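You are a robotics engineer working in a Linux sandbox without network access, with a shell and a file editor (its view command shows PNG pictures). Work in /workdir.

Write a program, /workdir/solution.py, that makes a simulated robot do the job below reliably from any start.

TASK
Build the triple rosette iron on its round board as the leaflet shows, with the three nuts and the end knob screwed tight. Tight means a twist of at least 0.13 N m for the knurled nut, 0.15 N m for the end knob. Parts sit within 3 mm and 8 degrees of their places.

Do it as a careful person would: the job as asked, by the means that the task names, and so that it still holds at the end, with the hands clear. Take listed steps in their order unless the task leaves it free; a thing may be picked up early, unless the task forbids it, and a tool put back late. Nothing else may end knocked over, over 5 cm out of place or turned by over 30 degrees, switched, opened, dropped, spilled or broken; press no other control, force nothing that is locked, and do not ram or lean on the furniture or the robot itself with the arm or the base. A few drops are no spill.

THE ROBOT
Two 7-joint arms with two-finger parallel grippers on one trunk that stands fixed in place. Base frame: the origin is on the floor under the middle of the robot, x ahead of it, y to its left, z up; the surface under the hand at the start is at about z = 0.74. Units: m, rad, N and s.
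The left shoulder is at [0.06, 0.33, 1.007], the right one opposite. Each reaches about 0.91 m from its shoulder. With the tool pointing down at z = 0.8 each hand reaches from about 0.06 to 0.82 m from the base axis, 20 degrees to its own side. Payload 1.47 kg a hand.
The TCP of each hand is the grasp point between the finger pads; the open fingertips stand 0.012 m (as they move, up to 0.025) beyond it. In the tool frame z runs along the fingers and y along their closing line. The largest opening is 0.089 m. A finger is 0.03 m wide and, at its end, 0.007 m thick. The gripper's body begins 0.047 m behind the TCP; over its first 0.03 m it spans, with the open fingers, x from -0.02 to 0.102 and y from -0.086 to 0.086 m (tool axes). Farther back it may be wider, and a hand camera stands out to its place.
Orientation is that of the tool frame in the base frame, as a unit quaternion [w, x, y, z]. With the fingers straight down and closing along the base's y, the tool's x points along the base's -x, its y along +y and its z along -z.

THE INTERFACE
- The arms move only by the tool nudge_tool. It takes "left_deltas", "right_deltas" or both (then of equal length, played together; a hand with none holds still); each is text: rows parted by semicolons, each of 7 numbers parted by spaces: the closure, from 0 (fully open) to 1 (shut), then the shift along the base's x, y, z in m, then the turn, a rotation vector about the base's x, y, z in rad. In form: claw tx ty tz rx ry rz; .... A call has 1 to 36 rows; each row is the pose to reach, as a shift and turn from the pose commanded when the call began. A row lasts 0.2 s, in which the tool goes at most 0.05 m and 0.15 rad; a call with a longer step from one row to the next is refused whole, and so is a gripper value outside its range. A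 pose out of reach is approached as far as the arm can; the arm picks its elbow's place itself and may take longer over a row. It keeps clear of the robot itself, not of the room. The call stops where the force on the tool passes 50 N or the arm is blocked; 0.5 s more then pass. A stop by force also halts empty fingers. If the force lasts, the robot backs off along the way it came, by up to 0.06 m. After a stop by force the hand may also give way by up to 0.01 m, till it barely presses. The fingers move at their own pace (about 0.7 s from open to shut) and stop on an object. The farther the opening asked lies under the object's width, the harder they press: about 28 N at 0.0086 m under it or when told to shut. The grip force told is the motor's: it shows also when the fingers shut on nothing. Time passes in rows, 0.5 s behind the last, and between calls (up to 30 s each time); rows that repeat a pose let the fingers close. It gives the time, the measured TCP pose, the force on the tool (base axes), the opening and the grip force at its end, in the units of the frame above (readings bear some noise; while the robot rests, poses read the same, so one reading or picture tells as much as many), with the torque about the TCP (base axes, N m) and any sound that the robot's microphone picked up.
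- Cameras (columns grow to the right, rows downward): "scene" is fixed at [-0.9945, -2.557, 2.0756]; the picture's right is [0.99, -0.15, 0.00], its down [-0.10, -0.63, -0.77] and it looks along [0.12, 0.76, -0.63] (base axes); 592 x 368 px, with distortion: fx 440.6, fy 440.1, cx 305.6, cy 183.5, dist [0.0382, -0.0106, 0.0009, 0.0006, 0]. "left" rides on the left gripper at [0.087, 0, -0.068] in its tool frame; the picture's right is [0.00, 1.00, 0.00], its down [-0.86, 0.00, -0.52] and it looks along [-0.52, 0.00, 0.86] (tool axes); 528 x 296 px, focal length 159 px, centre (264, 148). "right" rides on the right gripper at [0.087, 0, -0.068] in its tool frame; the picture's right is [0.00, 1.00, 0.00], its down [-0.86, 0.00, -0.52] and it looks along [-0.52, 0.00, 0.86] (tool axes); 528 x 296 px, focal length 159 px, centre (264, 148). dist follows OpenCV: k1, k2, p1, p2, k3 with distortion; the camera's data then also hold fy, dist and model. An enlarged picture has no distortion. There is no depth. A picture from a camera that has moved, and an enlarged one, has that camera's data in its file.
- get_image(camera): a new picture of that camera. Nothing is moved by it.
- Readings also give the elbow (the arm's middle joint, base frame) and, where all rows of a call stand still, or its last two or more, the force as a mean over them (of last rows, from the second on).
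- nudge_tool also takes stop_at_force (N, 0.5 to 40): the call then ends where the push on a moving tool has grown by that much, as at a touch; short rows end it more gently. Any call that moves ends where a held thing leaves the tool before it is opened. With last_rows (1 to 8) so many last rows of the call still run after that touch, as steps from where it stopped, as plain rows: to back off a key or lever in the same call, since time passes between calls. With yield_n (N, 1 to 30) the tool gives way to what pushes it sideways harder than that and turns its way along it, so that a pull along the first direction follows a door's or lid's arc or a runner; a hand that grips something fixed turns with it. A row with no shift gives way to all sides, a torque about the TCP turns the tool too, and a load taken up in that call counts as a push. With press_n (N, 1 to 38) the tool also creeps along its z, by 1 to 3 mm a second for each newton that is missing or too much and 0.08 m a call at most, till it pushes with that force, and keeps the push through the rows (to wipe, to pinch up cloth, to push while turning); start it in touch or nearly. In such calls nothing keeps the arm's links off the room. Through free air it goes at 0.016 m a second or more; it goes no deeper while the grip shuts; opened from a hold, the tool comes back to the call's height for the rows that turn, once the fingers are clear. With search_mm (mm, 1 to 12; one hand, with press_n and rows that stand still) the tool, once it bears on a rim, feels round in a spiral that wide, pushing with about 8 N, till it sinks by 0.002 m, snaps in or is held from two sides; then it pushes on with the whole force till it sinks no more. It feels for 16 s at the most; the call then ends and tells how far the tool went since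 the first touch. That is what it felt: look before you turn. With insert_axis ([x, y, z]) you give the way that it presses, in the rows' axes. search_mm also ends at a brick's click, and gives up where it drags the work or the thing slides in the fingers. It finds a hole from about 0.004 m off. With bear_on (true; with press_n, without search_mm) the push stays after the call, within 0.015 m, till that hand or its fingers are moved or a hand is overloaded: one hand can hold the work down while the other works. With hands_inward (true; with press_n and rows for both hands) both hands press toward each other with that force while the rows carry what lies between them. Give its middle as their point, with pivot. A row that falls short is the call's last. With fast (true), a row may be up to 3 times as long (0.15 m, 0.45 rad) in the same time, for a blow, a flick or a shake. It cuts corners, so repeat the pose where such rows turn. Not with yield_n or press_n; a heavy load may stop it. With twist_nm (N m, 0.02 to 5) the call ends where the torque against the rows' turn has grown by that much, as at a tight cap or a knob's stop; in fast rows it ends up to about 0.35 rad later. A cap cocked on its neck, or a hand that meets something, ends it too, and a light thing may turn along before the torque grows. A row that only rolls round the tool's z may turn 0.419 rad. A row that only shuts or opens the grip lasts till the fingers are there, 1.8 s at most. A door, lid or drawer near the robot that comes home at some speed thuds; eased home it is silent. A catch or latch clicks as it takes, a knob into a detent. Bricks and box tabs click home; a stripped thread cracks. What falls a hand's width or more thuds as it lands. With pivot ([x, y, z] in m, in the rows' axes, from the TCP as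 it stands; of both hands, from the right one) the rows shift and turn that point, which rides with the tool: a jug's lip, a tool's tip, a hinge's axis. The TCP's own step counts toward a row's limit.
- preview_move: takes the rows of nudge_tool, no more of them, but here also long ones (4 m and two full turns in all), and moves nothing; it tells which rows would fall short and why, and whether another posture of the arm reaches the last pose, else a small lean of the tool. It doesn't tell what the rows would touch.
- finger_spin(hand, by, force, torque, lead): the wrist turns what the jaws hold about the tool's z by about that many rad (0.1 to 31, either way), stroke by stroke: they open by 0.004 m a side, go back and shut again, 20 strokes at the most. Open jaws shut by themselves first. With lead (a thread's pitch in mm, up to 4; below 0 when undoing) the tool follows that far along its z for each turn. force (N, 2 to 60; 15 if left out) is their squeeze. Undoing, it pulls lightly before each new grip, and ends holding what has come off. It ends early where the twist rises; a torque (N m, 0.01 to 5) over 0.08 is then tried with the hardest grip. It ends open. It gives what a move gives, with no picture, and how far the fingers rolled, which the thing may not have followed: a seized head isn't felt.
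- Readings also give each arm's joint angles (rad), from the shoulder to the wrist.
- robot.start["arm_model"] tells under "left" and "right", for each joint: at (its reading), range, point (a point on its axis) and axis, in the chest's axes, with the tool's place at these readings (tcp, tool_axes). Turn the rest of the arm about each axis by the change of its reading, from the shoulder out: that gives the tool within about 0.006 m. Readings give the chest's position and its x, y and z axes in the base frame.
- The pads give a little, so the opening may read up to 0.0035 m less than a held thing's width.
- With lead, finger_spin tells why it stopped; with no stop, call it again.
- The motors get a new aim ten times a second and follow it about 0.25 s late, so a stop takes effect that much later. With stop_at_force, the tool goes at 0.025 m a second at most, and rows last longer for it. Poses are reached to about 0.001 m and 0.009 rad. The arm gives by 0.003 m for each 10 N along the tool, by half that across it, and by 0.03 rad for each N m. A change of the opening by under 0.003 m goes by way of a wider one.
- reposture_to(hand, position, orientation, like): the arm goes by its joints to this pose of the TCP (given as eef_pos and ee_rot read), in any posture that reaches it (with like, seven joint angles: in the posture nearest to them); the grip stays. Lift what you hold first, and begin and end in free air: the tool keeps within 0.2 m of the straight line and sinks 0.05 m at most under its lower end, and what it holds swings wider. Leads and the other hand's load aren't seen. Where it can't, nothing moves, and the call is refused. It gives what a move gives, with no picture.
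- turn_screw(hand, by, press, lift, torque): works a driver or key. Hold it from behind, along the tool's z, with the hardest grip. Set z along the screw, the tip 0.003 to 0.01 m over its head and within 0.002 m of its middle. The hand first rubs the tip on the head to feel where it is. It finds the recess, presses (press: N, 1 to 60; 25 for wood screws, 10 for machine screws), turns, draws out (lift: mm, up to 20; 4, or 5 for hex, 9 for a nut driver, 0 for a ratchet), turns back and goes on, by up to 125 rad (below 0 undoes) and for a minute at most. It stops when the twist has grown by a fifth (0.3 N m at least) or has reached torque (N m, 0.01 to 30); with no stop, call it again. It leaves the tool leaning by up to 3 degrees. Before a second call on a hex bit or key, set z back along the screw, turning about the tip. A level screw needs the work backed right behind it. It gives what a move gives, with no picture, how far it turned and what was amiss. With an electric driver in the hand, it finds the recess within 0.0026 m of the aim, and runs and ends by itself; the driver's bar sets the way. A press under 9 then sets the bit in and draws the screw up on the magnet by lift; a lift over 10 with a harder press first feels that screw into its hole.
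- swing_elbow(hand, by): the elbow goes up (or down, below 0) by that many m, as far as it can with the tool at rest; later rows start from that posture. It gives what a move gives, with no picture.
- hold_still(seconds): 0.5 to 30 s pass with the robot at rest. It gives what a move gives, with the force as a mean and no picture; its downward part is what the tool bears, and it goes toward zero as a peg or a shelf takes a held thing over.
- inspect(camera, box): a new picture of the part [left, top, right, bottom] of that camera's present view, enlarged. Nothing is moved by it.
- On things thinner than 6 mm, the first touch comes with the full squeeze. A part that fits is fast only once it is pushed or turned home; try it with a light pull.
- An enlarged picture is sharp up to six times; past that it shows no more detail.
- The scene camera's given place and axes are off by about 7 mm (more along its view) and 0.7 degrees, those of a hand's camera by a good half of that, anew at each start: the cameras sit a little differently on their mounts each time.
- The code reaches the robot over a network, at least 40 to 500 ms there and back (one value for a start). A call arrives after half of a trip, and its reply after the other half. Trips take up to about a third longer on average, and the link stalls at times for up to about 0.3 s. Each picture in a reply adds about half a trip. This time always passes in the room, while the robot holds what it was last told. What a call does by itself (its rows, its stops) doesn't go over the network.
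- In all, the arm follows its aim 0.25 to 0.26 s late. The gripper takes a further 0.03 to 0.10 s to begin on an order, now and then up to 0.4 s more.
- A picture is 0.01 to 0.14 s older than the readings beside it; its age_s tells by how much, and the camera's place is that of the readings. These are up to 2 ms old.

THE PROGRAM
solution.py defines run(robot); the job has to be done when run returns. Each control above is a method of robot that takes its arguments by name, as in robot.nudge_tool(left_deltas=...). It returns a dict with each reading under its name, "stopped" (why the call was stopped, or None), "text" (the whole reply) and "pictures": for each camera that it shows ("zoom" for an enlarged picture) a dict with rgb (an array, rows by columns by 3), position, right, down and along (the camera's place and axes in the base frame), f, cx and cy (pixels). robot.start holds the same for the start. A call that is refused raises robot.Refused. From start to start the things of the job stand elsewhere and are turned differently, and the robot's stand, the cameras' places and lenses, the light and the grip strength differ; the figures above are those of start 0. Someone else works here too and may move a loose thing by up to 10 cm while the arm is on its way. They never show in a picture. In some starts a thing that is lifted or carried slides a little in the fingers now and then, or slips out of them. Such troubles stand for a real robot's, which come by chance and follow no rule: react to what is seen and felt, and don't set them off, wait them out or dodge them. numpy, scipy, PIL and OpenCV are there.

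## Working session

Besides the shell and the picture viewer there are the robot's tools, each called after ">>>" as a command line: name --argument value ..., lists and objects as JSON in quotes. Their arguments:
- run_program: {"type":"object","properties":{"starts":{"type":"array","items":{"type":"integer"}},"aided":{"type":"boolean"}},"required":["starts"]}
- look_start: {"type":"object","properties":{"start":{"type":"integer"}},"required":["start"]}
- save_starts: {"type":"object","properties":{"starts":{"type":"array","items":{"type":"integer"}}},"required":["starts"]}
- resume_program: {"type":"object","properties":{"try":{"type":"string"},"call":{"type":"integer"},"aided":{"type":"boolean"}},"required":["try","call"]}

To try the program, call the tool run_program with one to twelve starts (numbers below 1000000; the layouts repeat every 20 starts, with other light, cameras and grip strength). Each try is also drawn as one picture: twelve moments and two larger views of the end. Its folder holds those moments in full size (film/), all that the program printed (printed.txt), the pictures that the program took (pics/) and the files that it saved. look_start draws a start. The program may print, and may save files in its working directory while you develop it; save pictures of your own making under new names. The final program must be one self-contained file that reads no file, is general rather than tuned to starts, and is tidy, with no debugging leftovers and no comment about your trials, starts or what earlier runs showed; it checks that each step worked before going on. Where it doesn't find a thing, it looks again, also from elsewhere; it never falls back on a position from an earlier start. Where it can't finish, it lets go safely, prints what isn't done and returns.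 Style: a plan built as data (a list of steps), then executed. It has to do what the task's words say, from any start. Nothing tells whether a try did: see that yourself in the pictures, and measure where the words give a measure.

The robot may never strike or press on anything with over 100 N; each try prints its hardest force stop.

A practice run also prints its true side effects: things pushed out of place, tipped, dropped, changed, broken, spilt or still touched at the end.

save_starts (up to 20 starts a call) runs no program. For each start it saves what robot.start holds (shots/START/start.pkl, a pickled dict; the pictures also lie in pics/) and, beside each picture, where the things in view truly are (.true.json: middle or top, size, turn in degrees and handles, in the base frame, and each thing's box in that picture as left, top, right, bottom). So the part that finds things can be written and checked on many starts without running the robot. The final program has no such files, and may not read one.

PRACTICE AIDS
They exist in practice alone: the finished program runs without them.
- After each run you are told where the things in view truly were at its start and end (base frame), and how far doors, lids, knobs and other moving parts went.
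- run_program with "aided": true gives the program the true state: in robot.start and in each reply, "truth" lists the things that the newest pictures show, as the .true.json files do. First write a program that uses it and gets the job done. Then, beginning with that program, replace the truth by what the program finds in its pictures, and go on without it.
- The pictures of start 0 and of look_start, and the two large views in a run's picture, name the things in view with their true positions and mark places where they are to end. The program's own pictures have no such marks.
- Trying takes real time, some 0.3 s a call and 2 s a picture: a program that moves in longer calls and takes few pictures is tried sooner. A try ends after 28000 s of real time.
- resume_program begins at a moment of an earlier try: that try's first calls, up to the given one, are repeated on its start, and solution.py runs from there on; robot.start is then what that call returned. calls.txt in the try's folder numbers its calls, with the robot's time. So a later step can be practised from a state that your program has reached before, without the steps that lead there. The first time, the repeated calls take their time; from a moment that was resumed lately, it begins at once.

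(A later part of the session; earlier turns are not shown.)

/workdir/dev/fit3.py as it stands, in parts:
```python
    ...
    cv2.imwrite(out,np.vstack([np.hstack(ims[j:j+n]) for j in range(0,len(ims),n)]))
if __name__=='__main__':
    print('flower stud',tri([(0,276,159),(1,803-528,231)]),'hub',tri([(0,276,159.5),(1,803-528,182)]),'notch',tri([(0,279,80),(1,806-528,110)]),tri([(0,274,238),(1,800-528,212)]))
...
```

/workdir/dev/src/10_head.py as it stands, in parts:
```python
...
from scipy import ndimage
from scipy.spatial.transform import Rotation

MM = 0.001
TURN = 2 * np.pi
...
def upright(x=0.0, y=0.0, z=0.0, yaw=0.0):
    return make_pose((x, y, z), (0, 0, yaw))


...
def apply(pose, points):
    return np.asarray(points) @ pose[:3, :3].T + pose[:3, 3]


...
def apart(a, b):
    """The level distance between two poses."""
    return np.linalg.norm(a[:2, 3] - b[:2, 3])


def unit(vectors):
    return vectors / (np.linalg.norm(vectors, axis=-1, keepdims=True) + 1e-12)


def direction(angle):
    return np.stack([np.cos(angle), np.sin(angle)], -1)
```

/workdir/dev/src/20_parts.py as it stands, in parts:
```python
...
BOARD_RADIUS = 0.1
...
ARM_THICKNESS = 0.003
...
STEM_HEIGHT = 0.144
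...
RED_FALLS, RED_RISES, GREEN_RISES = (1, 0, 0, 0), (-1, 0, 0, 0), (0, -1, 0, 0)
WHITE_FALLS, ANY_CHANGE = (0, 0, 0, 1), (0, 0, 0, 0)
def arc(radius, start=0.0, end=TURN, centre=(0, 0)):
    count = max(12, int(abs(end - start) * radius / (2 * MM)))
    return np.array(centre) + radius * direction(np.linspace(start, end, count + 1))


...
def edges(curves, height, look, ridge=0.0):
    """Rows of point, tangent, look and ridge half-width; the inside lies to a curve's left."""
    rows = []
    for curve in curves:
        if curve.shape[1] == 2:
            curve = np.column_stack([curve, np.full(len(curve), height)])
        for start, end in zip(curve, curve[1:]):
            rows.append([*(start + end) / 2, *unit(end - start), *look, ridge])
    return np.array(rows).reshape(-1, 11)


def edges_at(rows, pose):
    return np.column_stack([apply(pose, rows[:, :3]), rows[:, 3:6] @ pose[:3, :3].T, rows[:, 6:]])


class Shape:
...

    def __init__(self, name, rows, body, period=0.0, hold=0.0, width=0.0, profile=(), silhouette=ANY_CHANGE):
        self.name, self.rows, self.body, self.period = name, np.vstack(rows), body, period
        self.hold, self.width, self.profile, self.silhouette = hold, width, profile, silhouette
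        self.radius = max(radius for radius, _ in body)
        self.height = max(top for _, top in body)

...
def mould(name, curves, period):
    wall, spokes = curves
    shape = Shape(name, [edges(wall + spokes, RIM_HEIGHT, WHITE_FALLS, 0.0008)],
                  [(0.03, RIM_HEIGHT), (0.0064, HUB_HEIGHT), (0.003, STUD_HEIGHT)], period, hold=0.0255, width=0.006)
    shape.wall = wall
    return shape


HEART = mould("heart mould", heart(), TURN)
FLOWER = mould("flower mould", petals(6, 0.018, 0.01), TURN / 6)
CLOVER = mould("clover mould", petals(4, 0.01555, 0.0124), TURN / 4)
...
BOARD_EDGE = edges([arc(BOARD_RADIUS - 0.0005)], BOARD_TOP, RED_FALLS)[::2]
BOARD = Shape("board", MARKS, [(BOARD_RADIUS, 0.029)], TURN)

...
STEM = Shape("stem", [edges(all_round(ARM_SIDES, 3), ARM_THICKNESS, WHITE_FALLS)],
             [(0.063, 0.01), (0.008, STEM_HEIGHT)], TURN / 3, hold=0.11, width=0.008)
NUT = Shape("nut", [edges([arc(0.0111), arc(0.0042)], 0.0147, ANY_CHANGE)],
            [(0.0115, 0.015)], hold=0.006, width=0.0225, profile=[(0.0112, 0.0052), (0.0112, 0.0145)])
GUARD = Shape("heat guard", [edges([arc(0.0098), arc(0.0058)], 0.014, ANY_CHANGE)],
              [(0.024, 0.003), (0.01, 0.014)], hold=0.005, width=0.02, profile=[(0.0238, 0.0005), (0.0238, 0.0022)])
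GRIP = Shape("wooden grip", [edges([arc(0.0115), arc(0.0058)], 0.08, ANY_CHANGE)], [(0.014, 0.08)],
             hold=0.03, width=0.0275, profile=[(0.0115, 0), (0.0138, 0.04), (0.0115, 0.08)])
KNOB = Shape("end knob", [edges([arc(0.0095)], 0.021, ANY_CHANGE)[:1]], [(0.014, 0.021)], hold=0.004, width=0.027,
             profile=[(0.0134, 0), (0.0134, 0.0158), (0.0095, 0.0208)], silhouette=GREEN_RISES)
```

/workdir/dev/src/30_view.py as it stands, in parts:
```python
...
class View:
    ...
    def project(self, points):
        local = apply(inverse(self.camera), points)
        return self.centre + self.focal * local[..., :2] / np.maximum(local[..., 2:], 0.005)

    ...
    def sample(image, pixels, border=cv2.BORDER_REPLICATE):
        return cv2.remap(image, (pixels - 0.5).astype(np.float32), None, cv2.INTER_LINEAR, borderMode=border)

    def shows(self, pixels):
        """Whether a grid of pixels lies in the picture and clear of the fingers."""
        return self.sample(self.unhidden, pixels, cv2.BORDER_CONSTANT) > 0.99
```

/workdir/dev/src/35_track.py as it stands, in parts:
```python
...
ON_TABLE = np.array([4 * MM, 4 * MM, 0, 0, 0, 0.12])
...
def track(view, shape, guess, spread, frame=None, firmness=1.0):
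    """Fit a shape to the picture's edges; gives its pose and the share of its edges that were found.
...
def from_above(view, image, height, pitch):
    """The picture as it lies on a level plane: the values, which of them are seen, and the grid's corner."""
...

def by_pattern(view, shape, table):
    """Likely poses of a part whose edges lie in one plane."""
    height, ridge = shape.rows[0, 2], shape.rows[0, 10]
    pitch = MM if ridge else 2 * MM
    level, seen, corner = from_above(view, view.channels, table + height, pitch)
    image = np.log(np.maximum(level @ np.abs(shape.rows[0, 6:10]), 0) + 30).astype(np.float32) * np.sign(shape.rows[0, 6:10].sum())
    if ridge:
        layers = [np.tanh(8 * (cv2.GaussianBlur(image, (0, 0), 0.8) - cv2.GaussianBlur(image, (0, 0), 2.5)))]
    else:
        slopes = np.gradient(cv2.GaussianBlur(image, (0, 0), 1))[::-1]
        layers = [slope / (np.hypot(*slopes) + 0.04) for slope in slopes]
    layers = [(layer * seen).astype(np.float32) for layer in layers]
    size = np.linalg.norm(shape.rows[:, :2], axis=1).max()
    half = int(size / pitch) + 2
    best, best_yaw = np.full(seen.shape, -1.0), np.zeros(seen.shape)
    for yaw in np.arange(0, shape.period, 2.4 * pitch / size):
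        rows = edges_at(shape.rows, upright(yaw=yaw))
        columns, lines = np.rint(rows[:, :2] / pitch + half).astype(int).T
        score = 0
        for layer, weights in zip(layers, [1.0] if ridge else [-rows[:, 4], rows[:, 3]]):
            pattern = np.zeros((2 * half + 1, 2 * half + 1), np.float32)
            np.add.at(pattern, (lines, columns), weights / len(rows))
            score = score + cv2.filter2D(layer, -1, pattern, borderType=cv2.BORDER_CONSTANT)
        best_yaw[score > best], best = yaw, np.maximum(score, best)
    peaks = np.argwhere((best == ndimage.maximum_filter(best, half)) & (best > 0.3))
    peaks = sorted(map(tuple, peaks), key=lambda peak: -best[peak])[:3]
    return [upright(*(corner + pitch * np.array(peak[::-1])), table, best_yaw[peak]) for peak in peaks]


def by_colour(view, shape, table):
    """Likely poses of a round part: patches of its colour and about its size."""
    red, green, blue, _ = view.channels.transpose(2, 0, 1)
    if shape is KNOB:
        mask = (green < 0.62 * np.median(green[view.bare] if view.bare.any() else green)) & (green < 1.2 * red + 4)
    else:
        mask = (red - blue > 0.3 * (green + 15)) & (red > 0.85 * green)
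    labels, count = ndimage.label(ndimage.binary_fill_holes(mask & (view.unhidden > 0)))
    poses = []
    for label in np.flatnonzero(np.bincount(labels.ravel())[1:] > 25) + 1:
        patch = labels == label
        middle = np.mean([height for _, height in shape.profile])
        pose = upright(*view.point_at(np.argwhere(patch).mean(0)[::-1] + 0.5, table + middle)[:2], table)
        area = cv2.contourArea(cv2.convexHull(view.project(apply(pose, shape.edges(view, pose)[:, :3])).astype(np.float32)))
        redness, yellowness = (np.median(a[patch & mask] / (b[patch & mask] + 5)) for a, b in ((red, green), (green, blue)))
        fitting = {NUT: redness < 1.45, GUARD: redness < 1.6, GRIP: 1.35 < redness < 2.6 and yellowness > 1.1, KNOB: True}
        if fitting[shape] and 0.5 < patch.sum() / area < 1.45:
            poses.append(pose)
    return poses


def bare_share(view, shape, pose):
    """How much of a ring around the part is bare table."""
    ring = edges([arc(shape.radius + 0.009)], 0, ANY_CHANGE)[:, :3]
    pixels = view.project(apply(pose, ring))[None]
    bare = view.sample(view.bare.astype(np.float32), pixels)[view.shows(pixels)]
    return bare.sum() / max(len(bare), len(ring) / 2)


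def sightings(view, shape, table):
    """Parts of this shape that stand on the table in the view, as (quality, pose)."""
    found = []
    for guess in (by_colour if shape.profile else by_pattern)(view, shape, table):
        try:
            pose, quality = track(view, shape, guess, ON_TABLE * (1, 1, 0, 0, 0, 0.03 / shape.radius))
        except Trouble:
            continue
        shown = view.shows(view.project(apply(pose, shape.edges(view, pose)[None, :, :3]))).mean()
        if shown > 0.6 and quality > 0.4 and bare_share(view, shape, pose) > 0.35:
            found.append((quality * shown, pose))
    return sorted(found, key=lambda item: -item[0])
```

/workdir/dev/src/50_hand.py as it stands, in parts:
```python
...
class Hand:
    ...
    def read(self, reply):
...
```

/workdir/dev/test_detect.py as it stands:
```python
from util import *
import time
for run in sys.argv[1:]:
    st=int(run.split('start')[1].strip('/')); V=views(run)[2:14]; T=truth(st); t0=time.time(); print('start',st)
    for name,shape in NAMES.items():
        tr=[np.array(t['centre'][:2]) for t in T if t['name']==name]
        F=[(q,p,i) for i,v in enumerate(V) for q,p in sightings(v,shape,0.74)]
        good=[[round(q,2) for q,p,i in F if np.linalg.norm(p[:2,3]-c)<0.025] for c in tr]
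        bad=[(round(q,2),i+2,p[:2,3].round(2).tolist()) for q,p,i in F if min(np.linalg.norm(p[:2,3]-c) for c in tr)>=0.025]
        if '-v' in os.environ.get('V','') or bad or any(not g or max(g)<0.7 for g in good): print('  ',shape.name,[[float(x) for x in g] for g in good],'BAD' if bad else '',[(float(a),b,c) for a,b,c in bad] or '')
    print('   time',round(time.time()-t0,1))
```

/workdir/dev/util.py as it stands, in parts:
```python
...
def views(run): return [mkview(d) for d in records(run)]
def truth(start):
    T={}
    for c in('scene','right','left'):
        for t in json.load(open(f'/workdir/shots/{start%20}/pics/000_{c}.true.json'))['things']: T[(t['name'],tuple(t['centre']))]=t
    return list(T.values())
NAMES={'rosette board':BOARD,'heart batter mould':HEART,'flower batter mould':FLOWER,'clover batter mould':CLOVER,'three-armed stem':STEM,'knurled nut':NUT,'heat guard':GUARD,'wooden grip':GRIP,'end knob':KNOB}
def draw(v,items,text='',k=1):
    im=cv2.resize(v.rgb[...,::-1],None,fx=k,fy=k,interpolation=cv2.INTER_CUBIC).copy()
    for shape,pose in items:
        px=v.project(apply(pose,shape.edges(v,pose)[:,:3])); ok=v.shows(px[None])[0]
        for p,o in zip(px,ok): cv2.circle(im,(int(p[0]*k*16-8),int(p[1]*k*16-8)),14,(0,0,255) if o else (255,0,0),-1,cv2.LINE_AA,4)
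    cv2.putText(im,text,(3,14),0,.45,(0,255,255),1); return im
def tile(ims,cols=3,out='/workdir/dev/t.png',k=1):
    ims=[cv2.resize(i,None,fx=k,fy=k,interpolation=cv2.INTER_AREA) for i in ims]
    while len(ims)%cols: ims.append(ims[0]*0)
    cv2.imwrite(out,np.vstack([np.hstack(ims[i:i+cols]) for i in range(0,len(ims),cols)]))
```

View /workdir/dev/t.png

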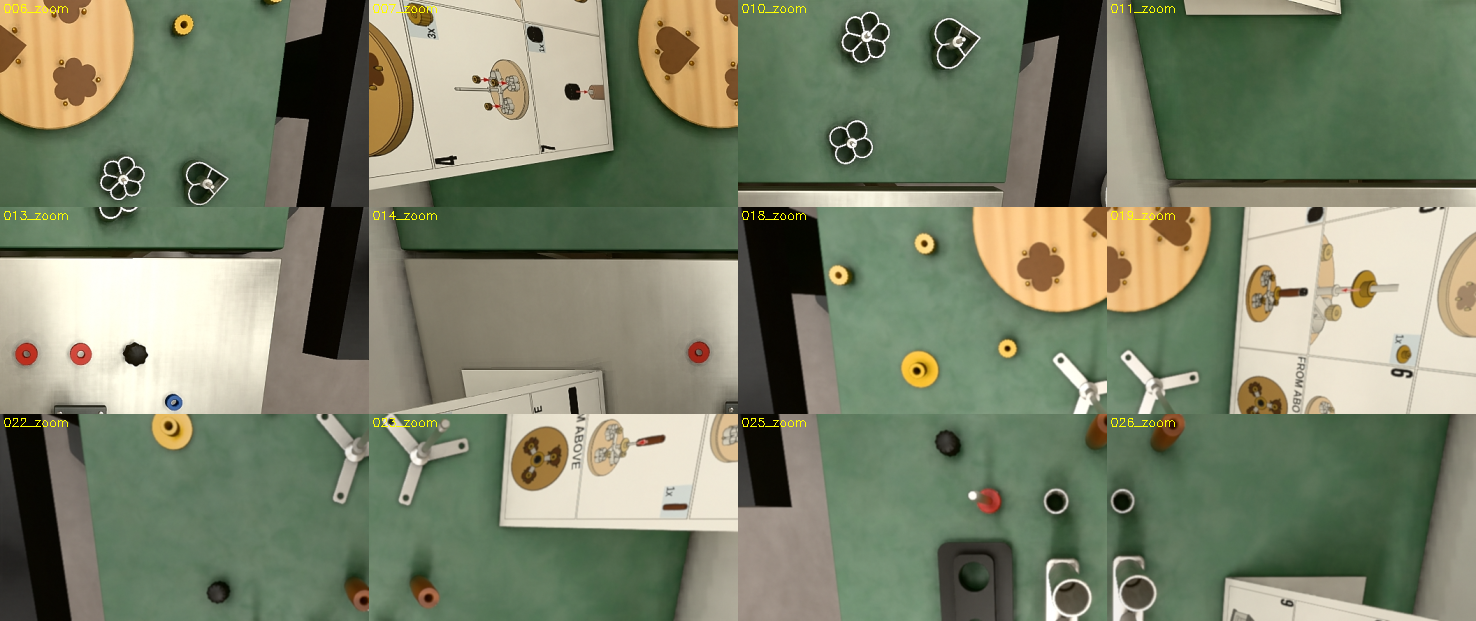

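```bash
cd /workdir/dev && cat > prof.py <<'E'
from util import *
import cProfile,pstats
V=views('../runs/008_start2')[2:14]
pr=cProfile.Profile(); pr.enable()
for v in V[:4]:
    for s in NAMES.values(): sightings(v,s,0.74)
pr.disable(); pstats.Stats(pr).sort_stats('tottime').print_stats(8)
print(cv2.getNumThreads(), from_above(V[0],V[0].channels,0.75,0.001)[1].shape)
E
python prof.py | tail -22; env | grep -i thread; nproc
```

```text
         1455508 function calls (1455500 primitive calls) in 60.343 seconds

   Ordered by: internal time
   List reduced from 241 to 8 due to restriction <8>

   ncalls  tottime  percall  cumtime  percall filename:lineno(function)
     1516   49.187    0.032   49.187    0.032 {filter2D}
       42    1.721    0.041    5.236    0.125 src:339(track)
       20    1.505    0.075   52.047    2.602 src:387(by_pattern)
      998    0.708    0.001    1.901    0.002 src:133(edges)
    81064    0.533    0.000    0.533    0.000 {method 'reduce' of 'numpy.ufunc' objects}
    13602    0.482    0.000    0.485    0.000 src:53(apply)


2 (331, 561)
2
```

```bash
cd /workdir/dev && python - <<'E'
import re
p='src/35_track.py'; s=open(p).read()
a=s.index('def by_pattern'); b=s.index('def by_colour')
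s=s[:a]+'''def by_pattern(view, shape, table):
    """Likely poses of a part whose edges lie in one plane: it stands free, and its edges match at some yaw."""
    height, look, ridge = shape.rows[0, 2], shape.rows[0, 6:10], shape.rows[0, 10]
    pitch = MM if ridge else 2 * MM
    tone = np.log(np.maximum(view.channels @ np.abs(look), 0) + 30) * look.sum()
    level, seen, corner = from_above(view, np.dstack([tone, view.bare]).astype(np.float32), table + height, pitch)
    tone, bare = level[..., 0], seen & (level[..., 1] > 0.5)
    if ridge:
        layers = [np.tanh(8 * (cv2.GaussianBlur(tone, (0, 0), 0.8) - cv2.GaussianBlur(tone, (0, 0), 2.5)))]
    else:
        slopes = np.gradient(cv2.GaussianBlur(tone, (0, 0), 1))[::-1]
        layers = [slope / (np.hypot(*slopes) + 0.04) for slope in slopes]

    def around(image, cells, points):
        columns, lines = np.rint(points[:, :2] / pitch).astype(int).T
        return image.ravel().take(cells[:, None] + lines * seen.shape[1] + columns, mode="clip")

    cells = np.flatnonzero(seen & (ndimage.distance_transform_edt(~bare) * pitch > shape.core))
    ring = (shape.radius + 0.009) * direction(np.arange(24) * TURN / 24)
    cells = cells[around(bare, cells, ring).sum(1) > 0.52 * np.maximum(around(seen, cells, ring).sum(1), 12)]
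    layers = [(layer * seen).astype(np.float32) for layer in layers]
    yaws = np.arange(0, shape.period, 2.4 * pitch / shape.radius)
    scores = np.zeros((len(cells), len(yaws)))
    for column, yaw in enumerate(yaws):
        rows = edges_at(shape.rows, upright(yaw=yaw))
        for layer, weights in zip(layers, [np.ones(len(rows))] if ridge else [-rows[:, 4], rows[:, 3]]):
            scores[:, column] += around(layer, cells, rows) @ weights.astype(np.float32) / len(rows)
    places, poses = corner + pitch * np.column_stack(np.divmod(cells, seen.shape[1])[::-1]), []
    while len(poses) < 3 and scores.max(initial=0) > 0.3:
        cell, column = np.unravel_index(scores.argmax(), scores.shape)
        poses.append(upright(*places[cell], table, yaws[column]))
        scores[np.linalg.norm(places - places[cell], axis=1) < shape.radius] = 0
    return poses


'''+s[b:]
open(p,'w').write(s)
p='src/20_parts.py'; s=open(p).read()
s=s.replace('''    rows = []
    for curve in curves:
        if curve.shape[1] == 2:
            curve = np.column_stack([curve, np.full(len(curve), height)])
        for start, end in zip(curve, curve[1:]):
            rows.append([*(start + end) / 2, *unit(end - start), *look, ridge])
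    return np.array(rows).reshape(-1, 11)
''','''    curves = [curve if curve.shape[1] == 3 else np.column_stack([curve, np.full(len(curve), height)]) for curve in curves]
    starts, ends = np.vstack([curve[:-1] for curve in curves]), np.vstack([curve[1:] for curve in curves])
    return np.column_stack([(starts + ends) / 2, unit(ends - starts), np.tile((*look, ridge), (len(starts), 1))])
''')
s=s.replace("def __init__(self, name, rows, body, period=0.0, hold=0.0, width=0.0, profile=(), silhouette=ANY_CHANGE):","def __init__(self, name, rows, body, period=0.0, hold=0.0, width=0.0, core=0.0, profile=(), silhouette=ANY_CHANGE):")
s=s.replace("self.hold, self.width, self.profile, self.silhouette = hold, width, profile, silhouette","self.hold, self.width, self.core, self.profile, self.silhouette = hold, width, core, profile, silhouette")
s=s.replace("period, hold=0.0255, width=0.006)","period, hold=0.0255, width=0.006, core=0.0015)")
s=s.replace('[(BOARD_RADIUS, 0.029)], TURN)','[(BOARD_RADIUS, 0.029)], TURN, core=0.085)')
s=s.replace('hold=0.11, width=0.008)','hold=0.11, width=0.008, core=0.006)')
open(p,'w').write(s)
E
V=-v python test_detect.py ../runs/008_start{1,2,10}
```

```text
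start 1
   board [[0.84]]  
   heart mould [[0.88]]  
   flower mould [[1.0]]  
   clover mould [[0.83, 1.0]]  
   stem [[1.0]]  
   nut [[0.97, 0.93, 0.92, 0.89], [0.92], [0.93]]  
   heat guard [[0.9, 0.94]]  
   wooden grip [[]]  
   end knob [[0.98, 0.95]] BAD [(0.58, 10, [0.44, -0.34]), (0.56, 13, [0.6, -0.55])]
   time 14.1
start 2
   board [[0.62]]  
   heart mould [[0.81, 0.88]]  
   flower mould [[1.0, 1.0]]  
   clover mould [[1.0]]  
   stem [[0.82, 0.59, 0.96]]  
   nut [[0.93], [0.93, 0.86], [0.92]]  
   heat guard [[0.89, 0.6]]  
   wooden grip [[0.64, 0.99, 0.78]] BAD [(0.58, 12, [0.46, -0.45])]
   end knob [[0.98, 0.98]] BAD [(0.65, 4, [0.48, 0.26]), (0.63, 4, [0.34, 0.16]), (0.55, 4, [0.47, 0.28]), (0.51, 4, [0.46, 0.25]), (0.5, 10, [0.59, -0.38]), (0.54, 11, [0.59, -0.38]), (0.56, 12, [0.54, -0.45]), (0.52, 12, [0.46, -0.45]), (0.48, 12, [0.59, -0.38]), (0.42, 12, [0.57, -0.57]), (0.58, 13, [0.54, -0.45]), (0.54, 13, [0.59, -0.38])]
   time 26.2
start 10
   board [[0.76, 0.79]]  
   heart mould [[0.73, 0.88]]  
   flower mould [[1.0]]  
   clover mould [[0.99]]  
   stem [[0.88]]  
   nut [[0.89, 0.9, 0.75, 0.86], [0.95, 0.7], [0.77, 0.9]]  
   heat guard [[0.59, 0.97]]  
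   wooden grip [[0.98]] BAD [(0.63, 12, [0.55, -0.46]), (0.62, 13, [0.55, -0.46])]
   end knob [[0.98]] BAD [(0.73, 2, [0.59, 0.14]), (0.63, 2, [0.44, 0.14]), (0.59, 10, [0.53, -0.31]), (0.51, 12, [0.56, -0.46]), (0.49, 13, [0.56, -0.46])]
   time 24.4
```

```bash
cd /workdir/dev && cat > src/40_scene.py <<'E'

# ------------------------------------------------------------------ the scene

KIT = {BOARD: 1, HEART: 1, FLOWER: 1, CLOVER: 1, STEM: 1, NUT: 3, GUARD: 1, GRIP: 1, KNOB: 1}
CELL = 0.01


class Part:
    """A part of the kit and where it was last seen; it is loose until it is fitted."""

    def __init__(self, shape, pose):
        self.shape, self.pose, self.fitted = shape, pose, False

    def columns(self):
        x, y, z = self.pose[:3, 3]
        if self.shape is STEM:
            tips = apply(self.pose, [(*reach * direction(k * TURN / 3), 0) for k in range(3) for reach in (0.02, 0.037, 0.054)])
            return [(*tip[:2], 0.01, z + ARM_THICKNESS) for tip in tips] + [(x, y, 0.006, z + STEM_HEIGHT)]
        return [(x, y, radius, z + top) for radius, top in self.shape.body]


class Scene:
    """The kit's parts, and all else on the table as upright columns (x, y, radius, top)."""

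    def __init__(self, table):
        self.table, self.parts = table, []
        self.clutter, self.bare = np.zeros((0, 4)), np.zeros((0, 2))

    def all_of(self, shape):
        return [part for part in self.parts if part.shape is shape]

    def missing(self):
        return [shape for shape, count in KIT.items() if len(self.all_of(shape)) < count]

    def find_missing(self, views):
        """Add the best sightings of the missing parts, where no other part stands."""
        found = [(quality, shape, pose) for shape in self.missing() for view in views
                 for quality, pose in sightings(view, shape, self.table)]
        for quality, shape, pose in sorted(found, key=lambda item: -item[0]):
            free = all(apart(pose, part.pose) > 0.75 * max(shape.radius, part.shape.radius) for part in self.parts)
            if free and quality > shape.least_quality and shape in self.missing():
                self.parts.append(Part(shape, pose))

    def map_clutter(self, views):
        """Whatever hides the table in every view is an obstacle; a wide one is a leaflet that leans back."""
        x, y = np.meshgrid(np.arange(0.1, 1.1, CELL / 2), np.arange(-0.7, 0.6, CELL / 2), indexing="ij")
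        bare, seen = np.zeros(x.shape, bool), np.zeros(x.shape, bool)
        for view in views:
            mask = view.bare.astype(np.float32)
            for part in self.parts:
                for radius, top in part.shape.body:
                    rim = [(*point, z) for point in arc(radius + 0.008) for z in (0, top + 0.005)]
                    cv2.fillConvexPoly(mask, cv2.convexHull(view.project(apply(part.pose, rim)).astype(np.int32)), 1)
            pixels = view.project(np.dstack([x, y, np.full_like(x, self.table)]))
            seen |= view.shows(pixels)
            bare |= view.shows(pixels) & (view.sample(mask, pixels) > 0.5)
        labels, _ = ndimage.label(ndimage.binary_opening(bare, iterations=2))
        top = labels == np.bincount(labels[labels > 0], minlength=2).argmax()
        outline = cv2.convexHull(np.argwhere(top)[:, ::-1].astype(np.int32))
        inside = ndimage.binary_erosion(cv2.fillConvexPoly(np.zeros(x.shape, np.uint8), outline, 1), iterations=4)
        labels, count = ndimage.label(ndimage.binary_opening(inside & seen & ~bare))
        heights = np.where(labels > 0, 0.135, 0)
        for label in range(1, count + 1):
            patch = labels == label
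            if np.ptp(y[patch]) > 0.2:
                front = ndimage.minimum_filter1d(np.where(patch, x, 9).min(0), 13)
                heights[patch] = np.clip(0.04 + 2.6 * (x - front), 0, 0.275)[patch]
        heights = ndimage.maximum_filter(heights, 2)[::2, ::2]
        cells = np.dstack([x, y])[::2, ::2]
        self.clutter = np.column_stack([cells[heights > 0], np.full((heights > 0).sum(), 0.6 * CELL),
                                        self.table + heights[heights > 0]])
        self.bare = cells[ndimage.binary_erosion(inside & bare, iterations=8)[::2, ::2]]

    def columns(self, points, without):
        columns = np.vstack([self.clutter] + [part.columns() for part in self.parts if part not in without])
        beyond = np.maximum(points[:, :2].min(0) - columns[:, :2], columns[:, :2] - points[:, :2].max(0)).max(1)
        columns = columns[beyond < columns[:, 2] + 0.05]
        return cdist(points[:, :2], columns[:, :2]) - columns[:, 2], columns[:, 3] - points[:, 2:]

    def clearance(self, points, without=()):
        """How far the points keep from the obstacles, up to 0.05."""
        beside, under = self.columns(points, without)
        return np.maximum(beside, -under).min(initial=0.05)

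    def lift_needed(self, points, margin, without=()):
        """How far the points must rise to keep that margin."""
        beside, under = self.columns(points, without)
        return max((under + margin)[beside < margin].max(initial=0), self.table + margin - points[:, 2].min())
E
sed -i 's/^from scipy.spatial.transform import Rotation/from scipy.spatial.distance import cdist\nfrom scipy.spatial.transform import Rotation/' src/10_head.py
python - <<'E'
p='/workdir/dev/src/20_parts.py'; s=open(p).read()
s=s.replace("core=0.0, profile=(), silhouette=ANY_CHANGE):","core=0.0, profile=(), silhouette=ANY_CHANGE,\n                 least_quality=0.55):")
s=s.replace("        self.radius = max(","        self.least_quality = least_quality\n        self.radius = max(")
s=s.replace("silhouette=GREEN_RISES)","silhouette=GREEN_RISES, least_quality=0.8)")
s=s.replace("(0.0115, 0.08)])","(0.0115, 0.08)], least_quality=0.7)")
s=s.replace("TURN, core=0.085)","TURN, core=0.085, least_quality=0.45)")
open(p,'w').write(s)
p='/workdir/dev/src/35_track.py'; s=open(p).read()
s=s.replace('''        try:
            pose, quality = track(view, shape, guess, ON_TABLE''','''        if bare_share(view, shape, guess) < 0.35:
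            continue
        try:
            pose, quality = track(view, shape, guess, ON_TABLE''')
s=s.replace("if shown > 0.6 and quality > 0.4 and bare_share(view, shape, pose) > 0.35:","if shown > 0.6 and quality > 0.4:")
open(p,'w').write(s)
E
cat > test_scene.py <<'E'
from util import *
import time
def mapimg(sc,T=()):
    im=np.full((500,650,3),60,np.uint8); px=lambda x,y:(int((0.6-y)*500),int((1.1-x)*500))
    for x,y in sc.bare: cv2.circle(im,px(x,y),3,(60,110,60),-1)
    for x,y,r,t in sc.clutter: cv2.circle(im,px(x,y),3,(0,int(255*(t-.74)/.28),255),-1)
    for p in sc.parts:
        for x,y,r,t in p.columns(): cv2.circle(im,px(x,y),int(r*500),(255,255,255),1)
    for t in T:
        cv2.circle(im,px(*t['centre'][:2]),2,(255,255,0),-1)
        if t['name'] not in NAMES: cv2.putText(im,t['name'][-9:],px(*t['centre'][:2]),0,.35,(255,255,0))
    return im
if __name__=='__main__':
  ims=[]
  for run in sys.argv[1:]:
    st=int(run.split('start')[1].strip('/')); V=views(run)[2:14]; T=truth(st); t0=time.time()
    sc=Scene(0.74); sc.find_missing(V); sc.map_clutter(V)
    print(st,'missing',[s.name for s in sc.missing()],'err',[round(1000*min(np.linalg.norm(p.pose[:2,3]-t['centre'][:2]) for t in T if NAMES.get(t['name']) is p.shape)) for p in sc.parts],len(sc.clutter),round(time.time()-t0,1))
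    ims.append(mapimg(sc,T))
  tile(ims,3)
E
python test_scene.py ../runs/008_start{1,2,10}
```

```text
1 missing ['wooden grip'] err [5, 4, 9, 7, 6, 5, 7, 6, 9, 7] 729 17.3
2 missing [] err [8, 7, 5, 5, 10, 6, 4, 6, 5, 7, 6] 1233 22.3
10 missing [] err [2, 2, 2, 2, 2, 2, 1, 3, 12, 2, 1] 1299 22.8
```

View /workdir/dev/t.png

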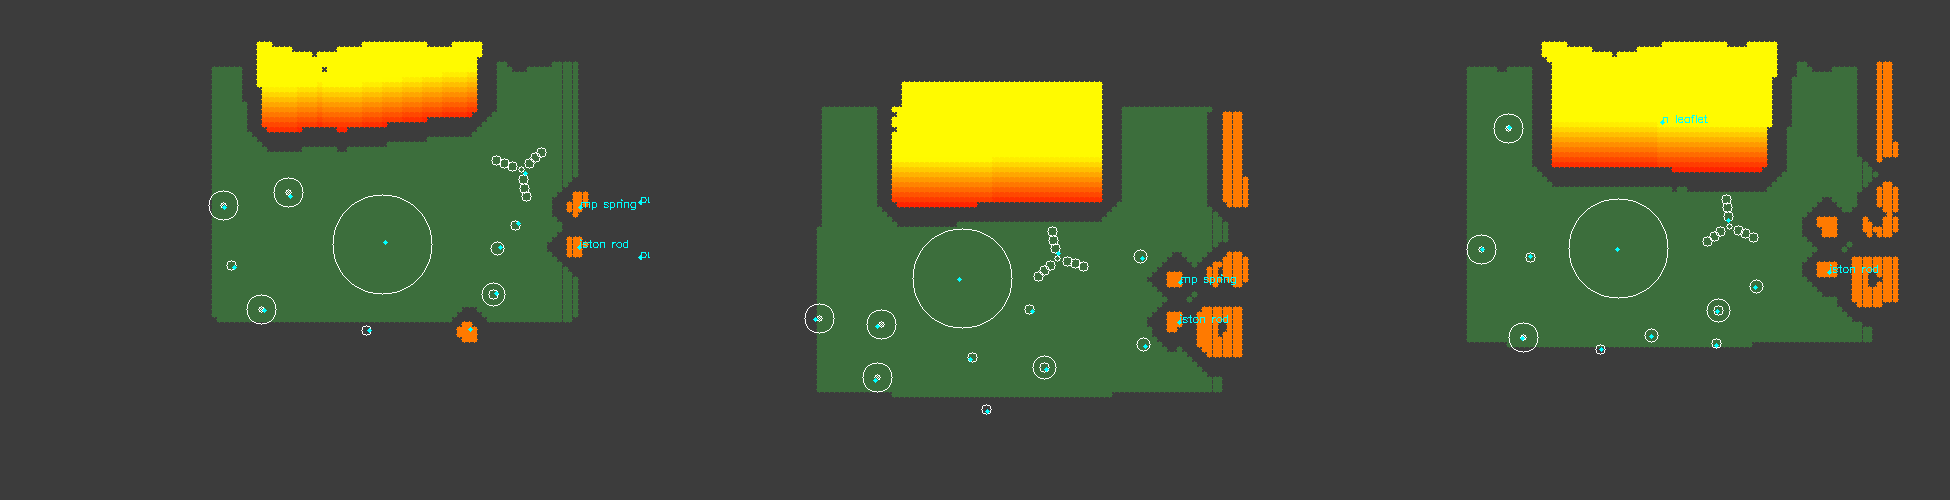

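```bash
cd /workdir/dev && cat > t1.py <<'E'
from util import *
V=views('../runs/008_start1')[2:14]; T=truth(1)
c=[t for t in T if t['name']=='wooden grip'][0]['centre']; P=upright(c[0],c[1],0.74)
ims=[]
for i,v in enumerate(V):
    px=v.project(np.array(c))
    if v.shows(px[None,None])[0,0]:
        g=by_colour(v,GRIP,0.74); print(i,px,[p[:2,3] for p in g],[(round(q,2),p[:2,3]) for q,p in sightings(v,GRIP,0.74)],[bare_share(v,GRIP,p) for p in g], v.rgb[int(px[1]),int(px[0])])
        ims.append(draw(v,[(GRIP,P)],str(i),1))
tile(ims,2)
E
python t1.py
```

```text
8 [335.085 205.608] [] [] [] [153 109  86]
```

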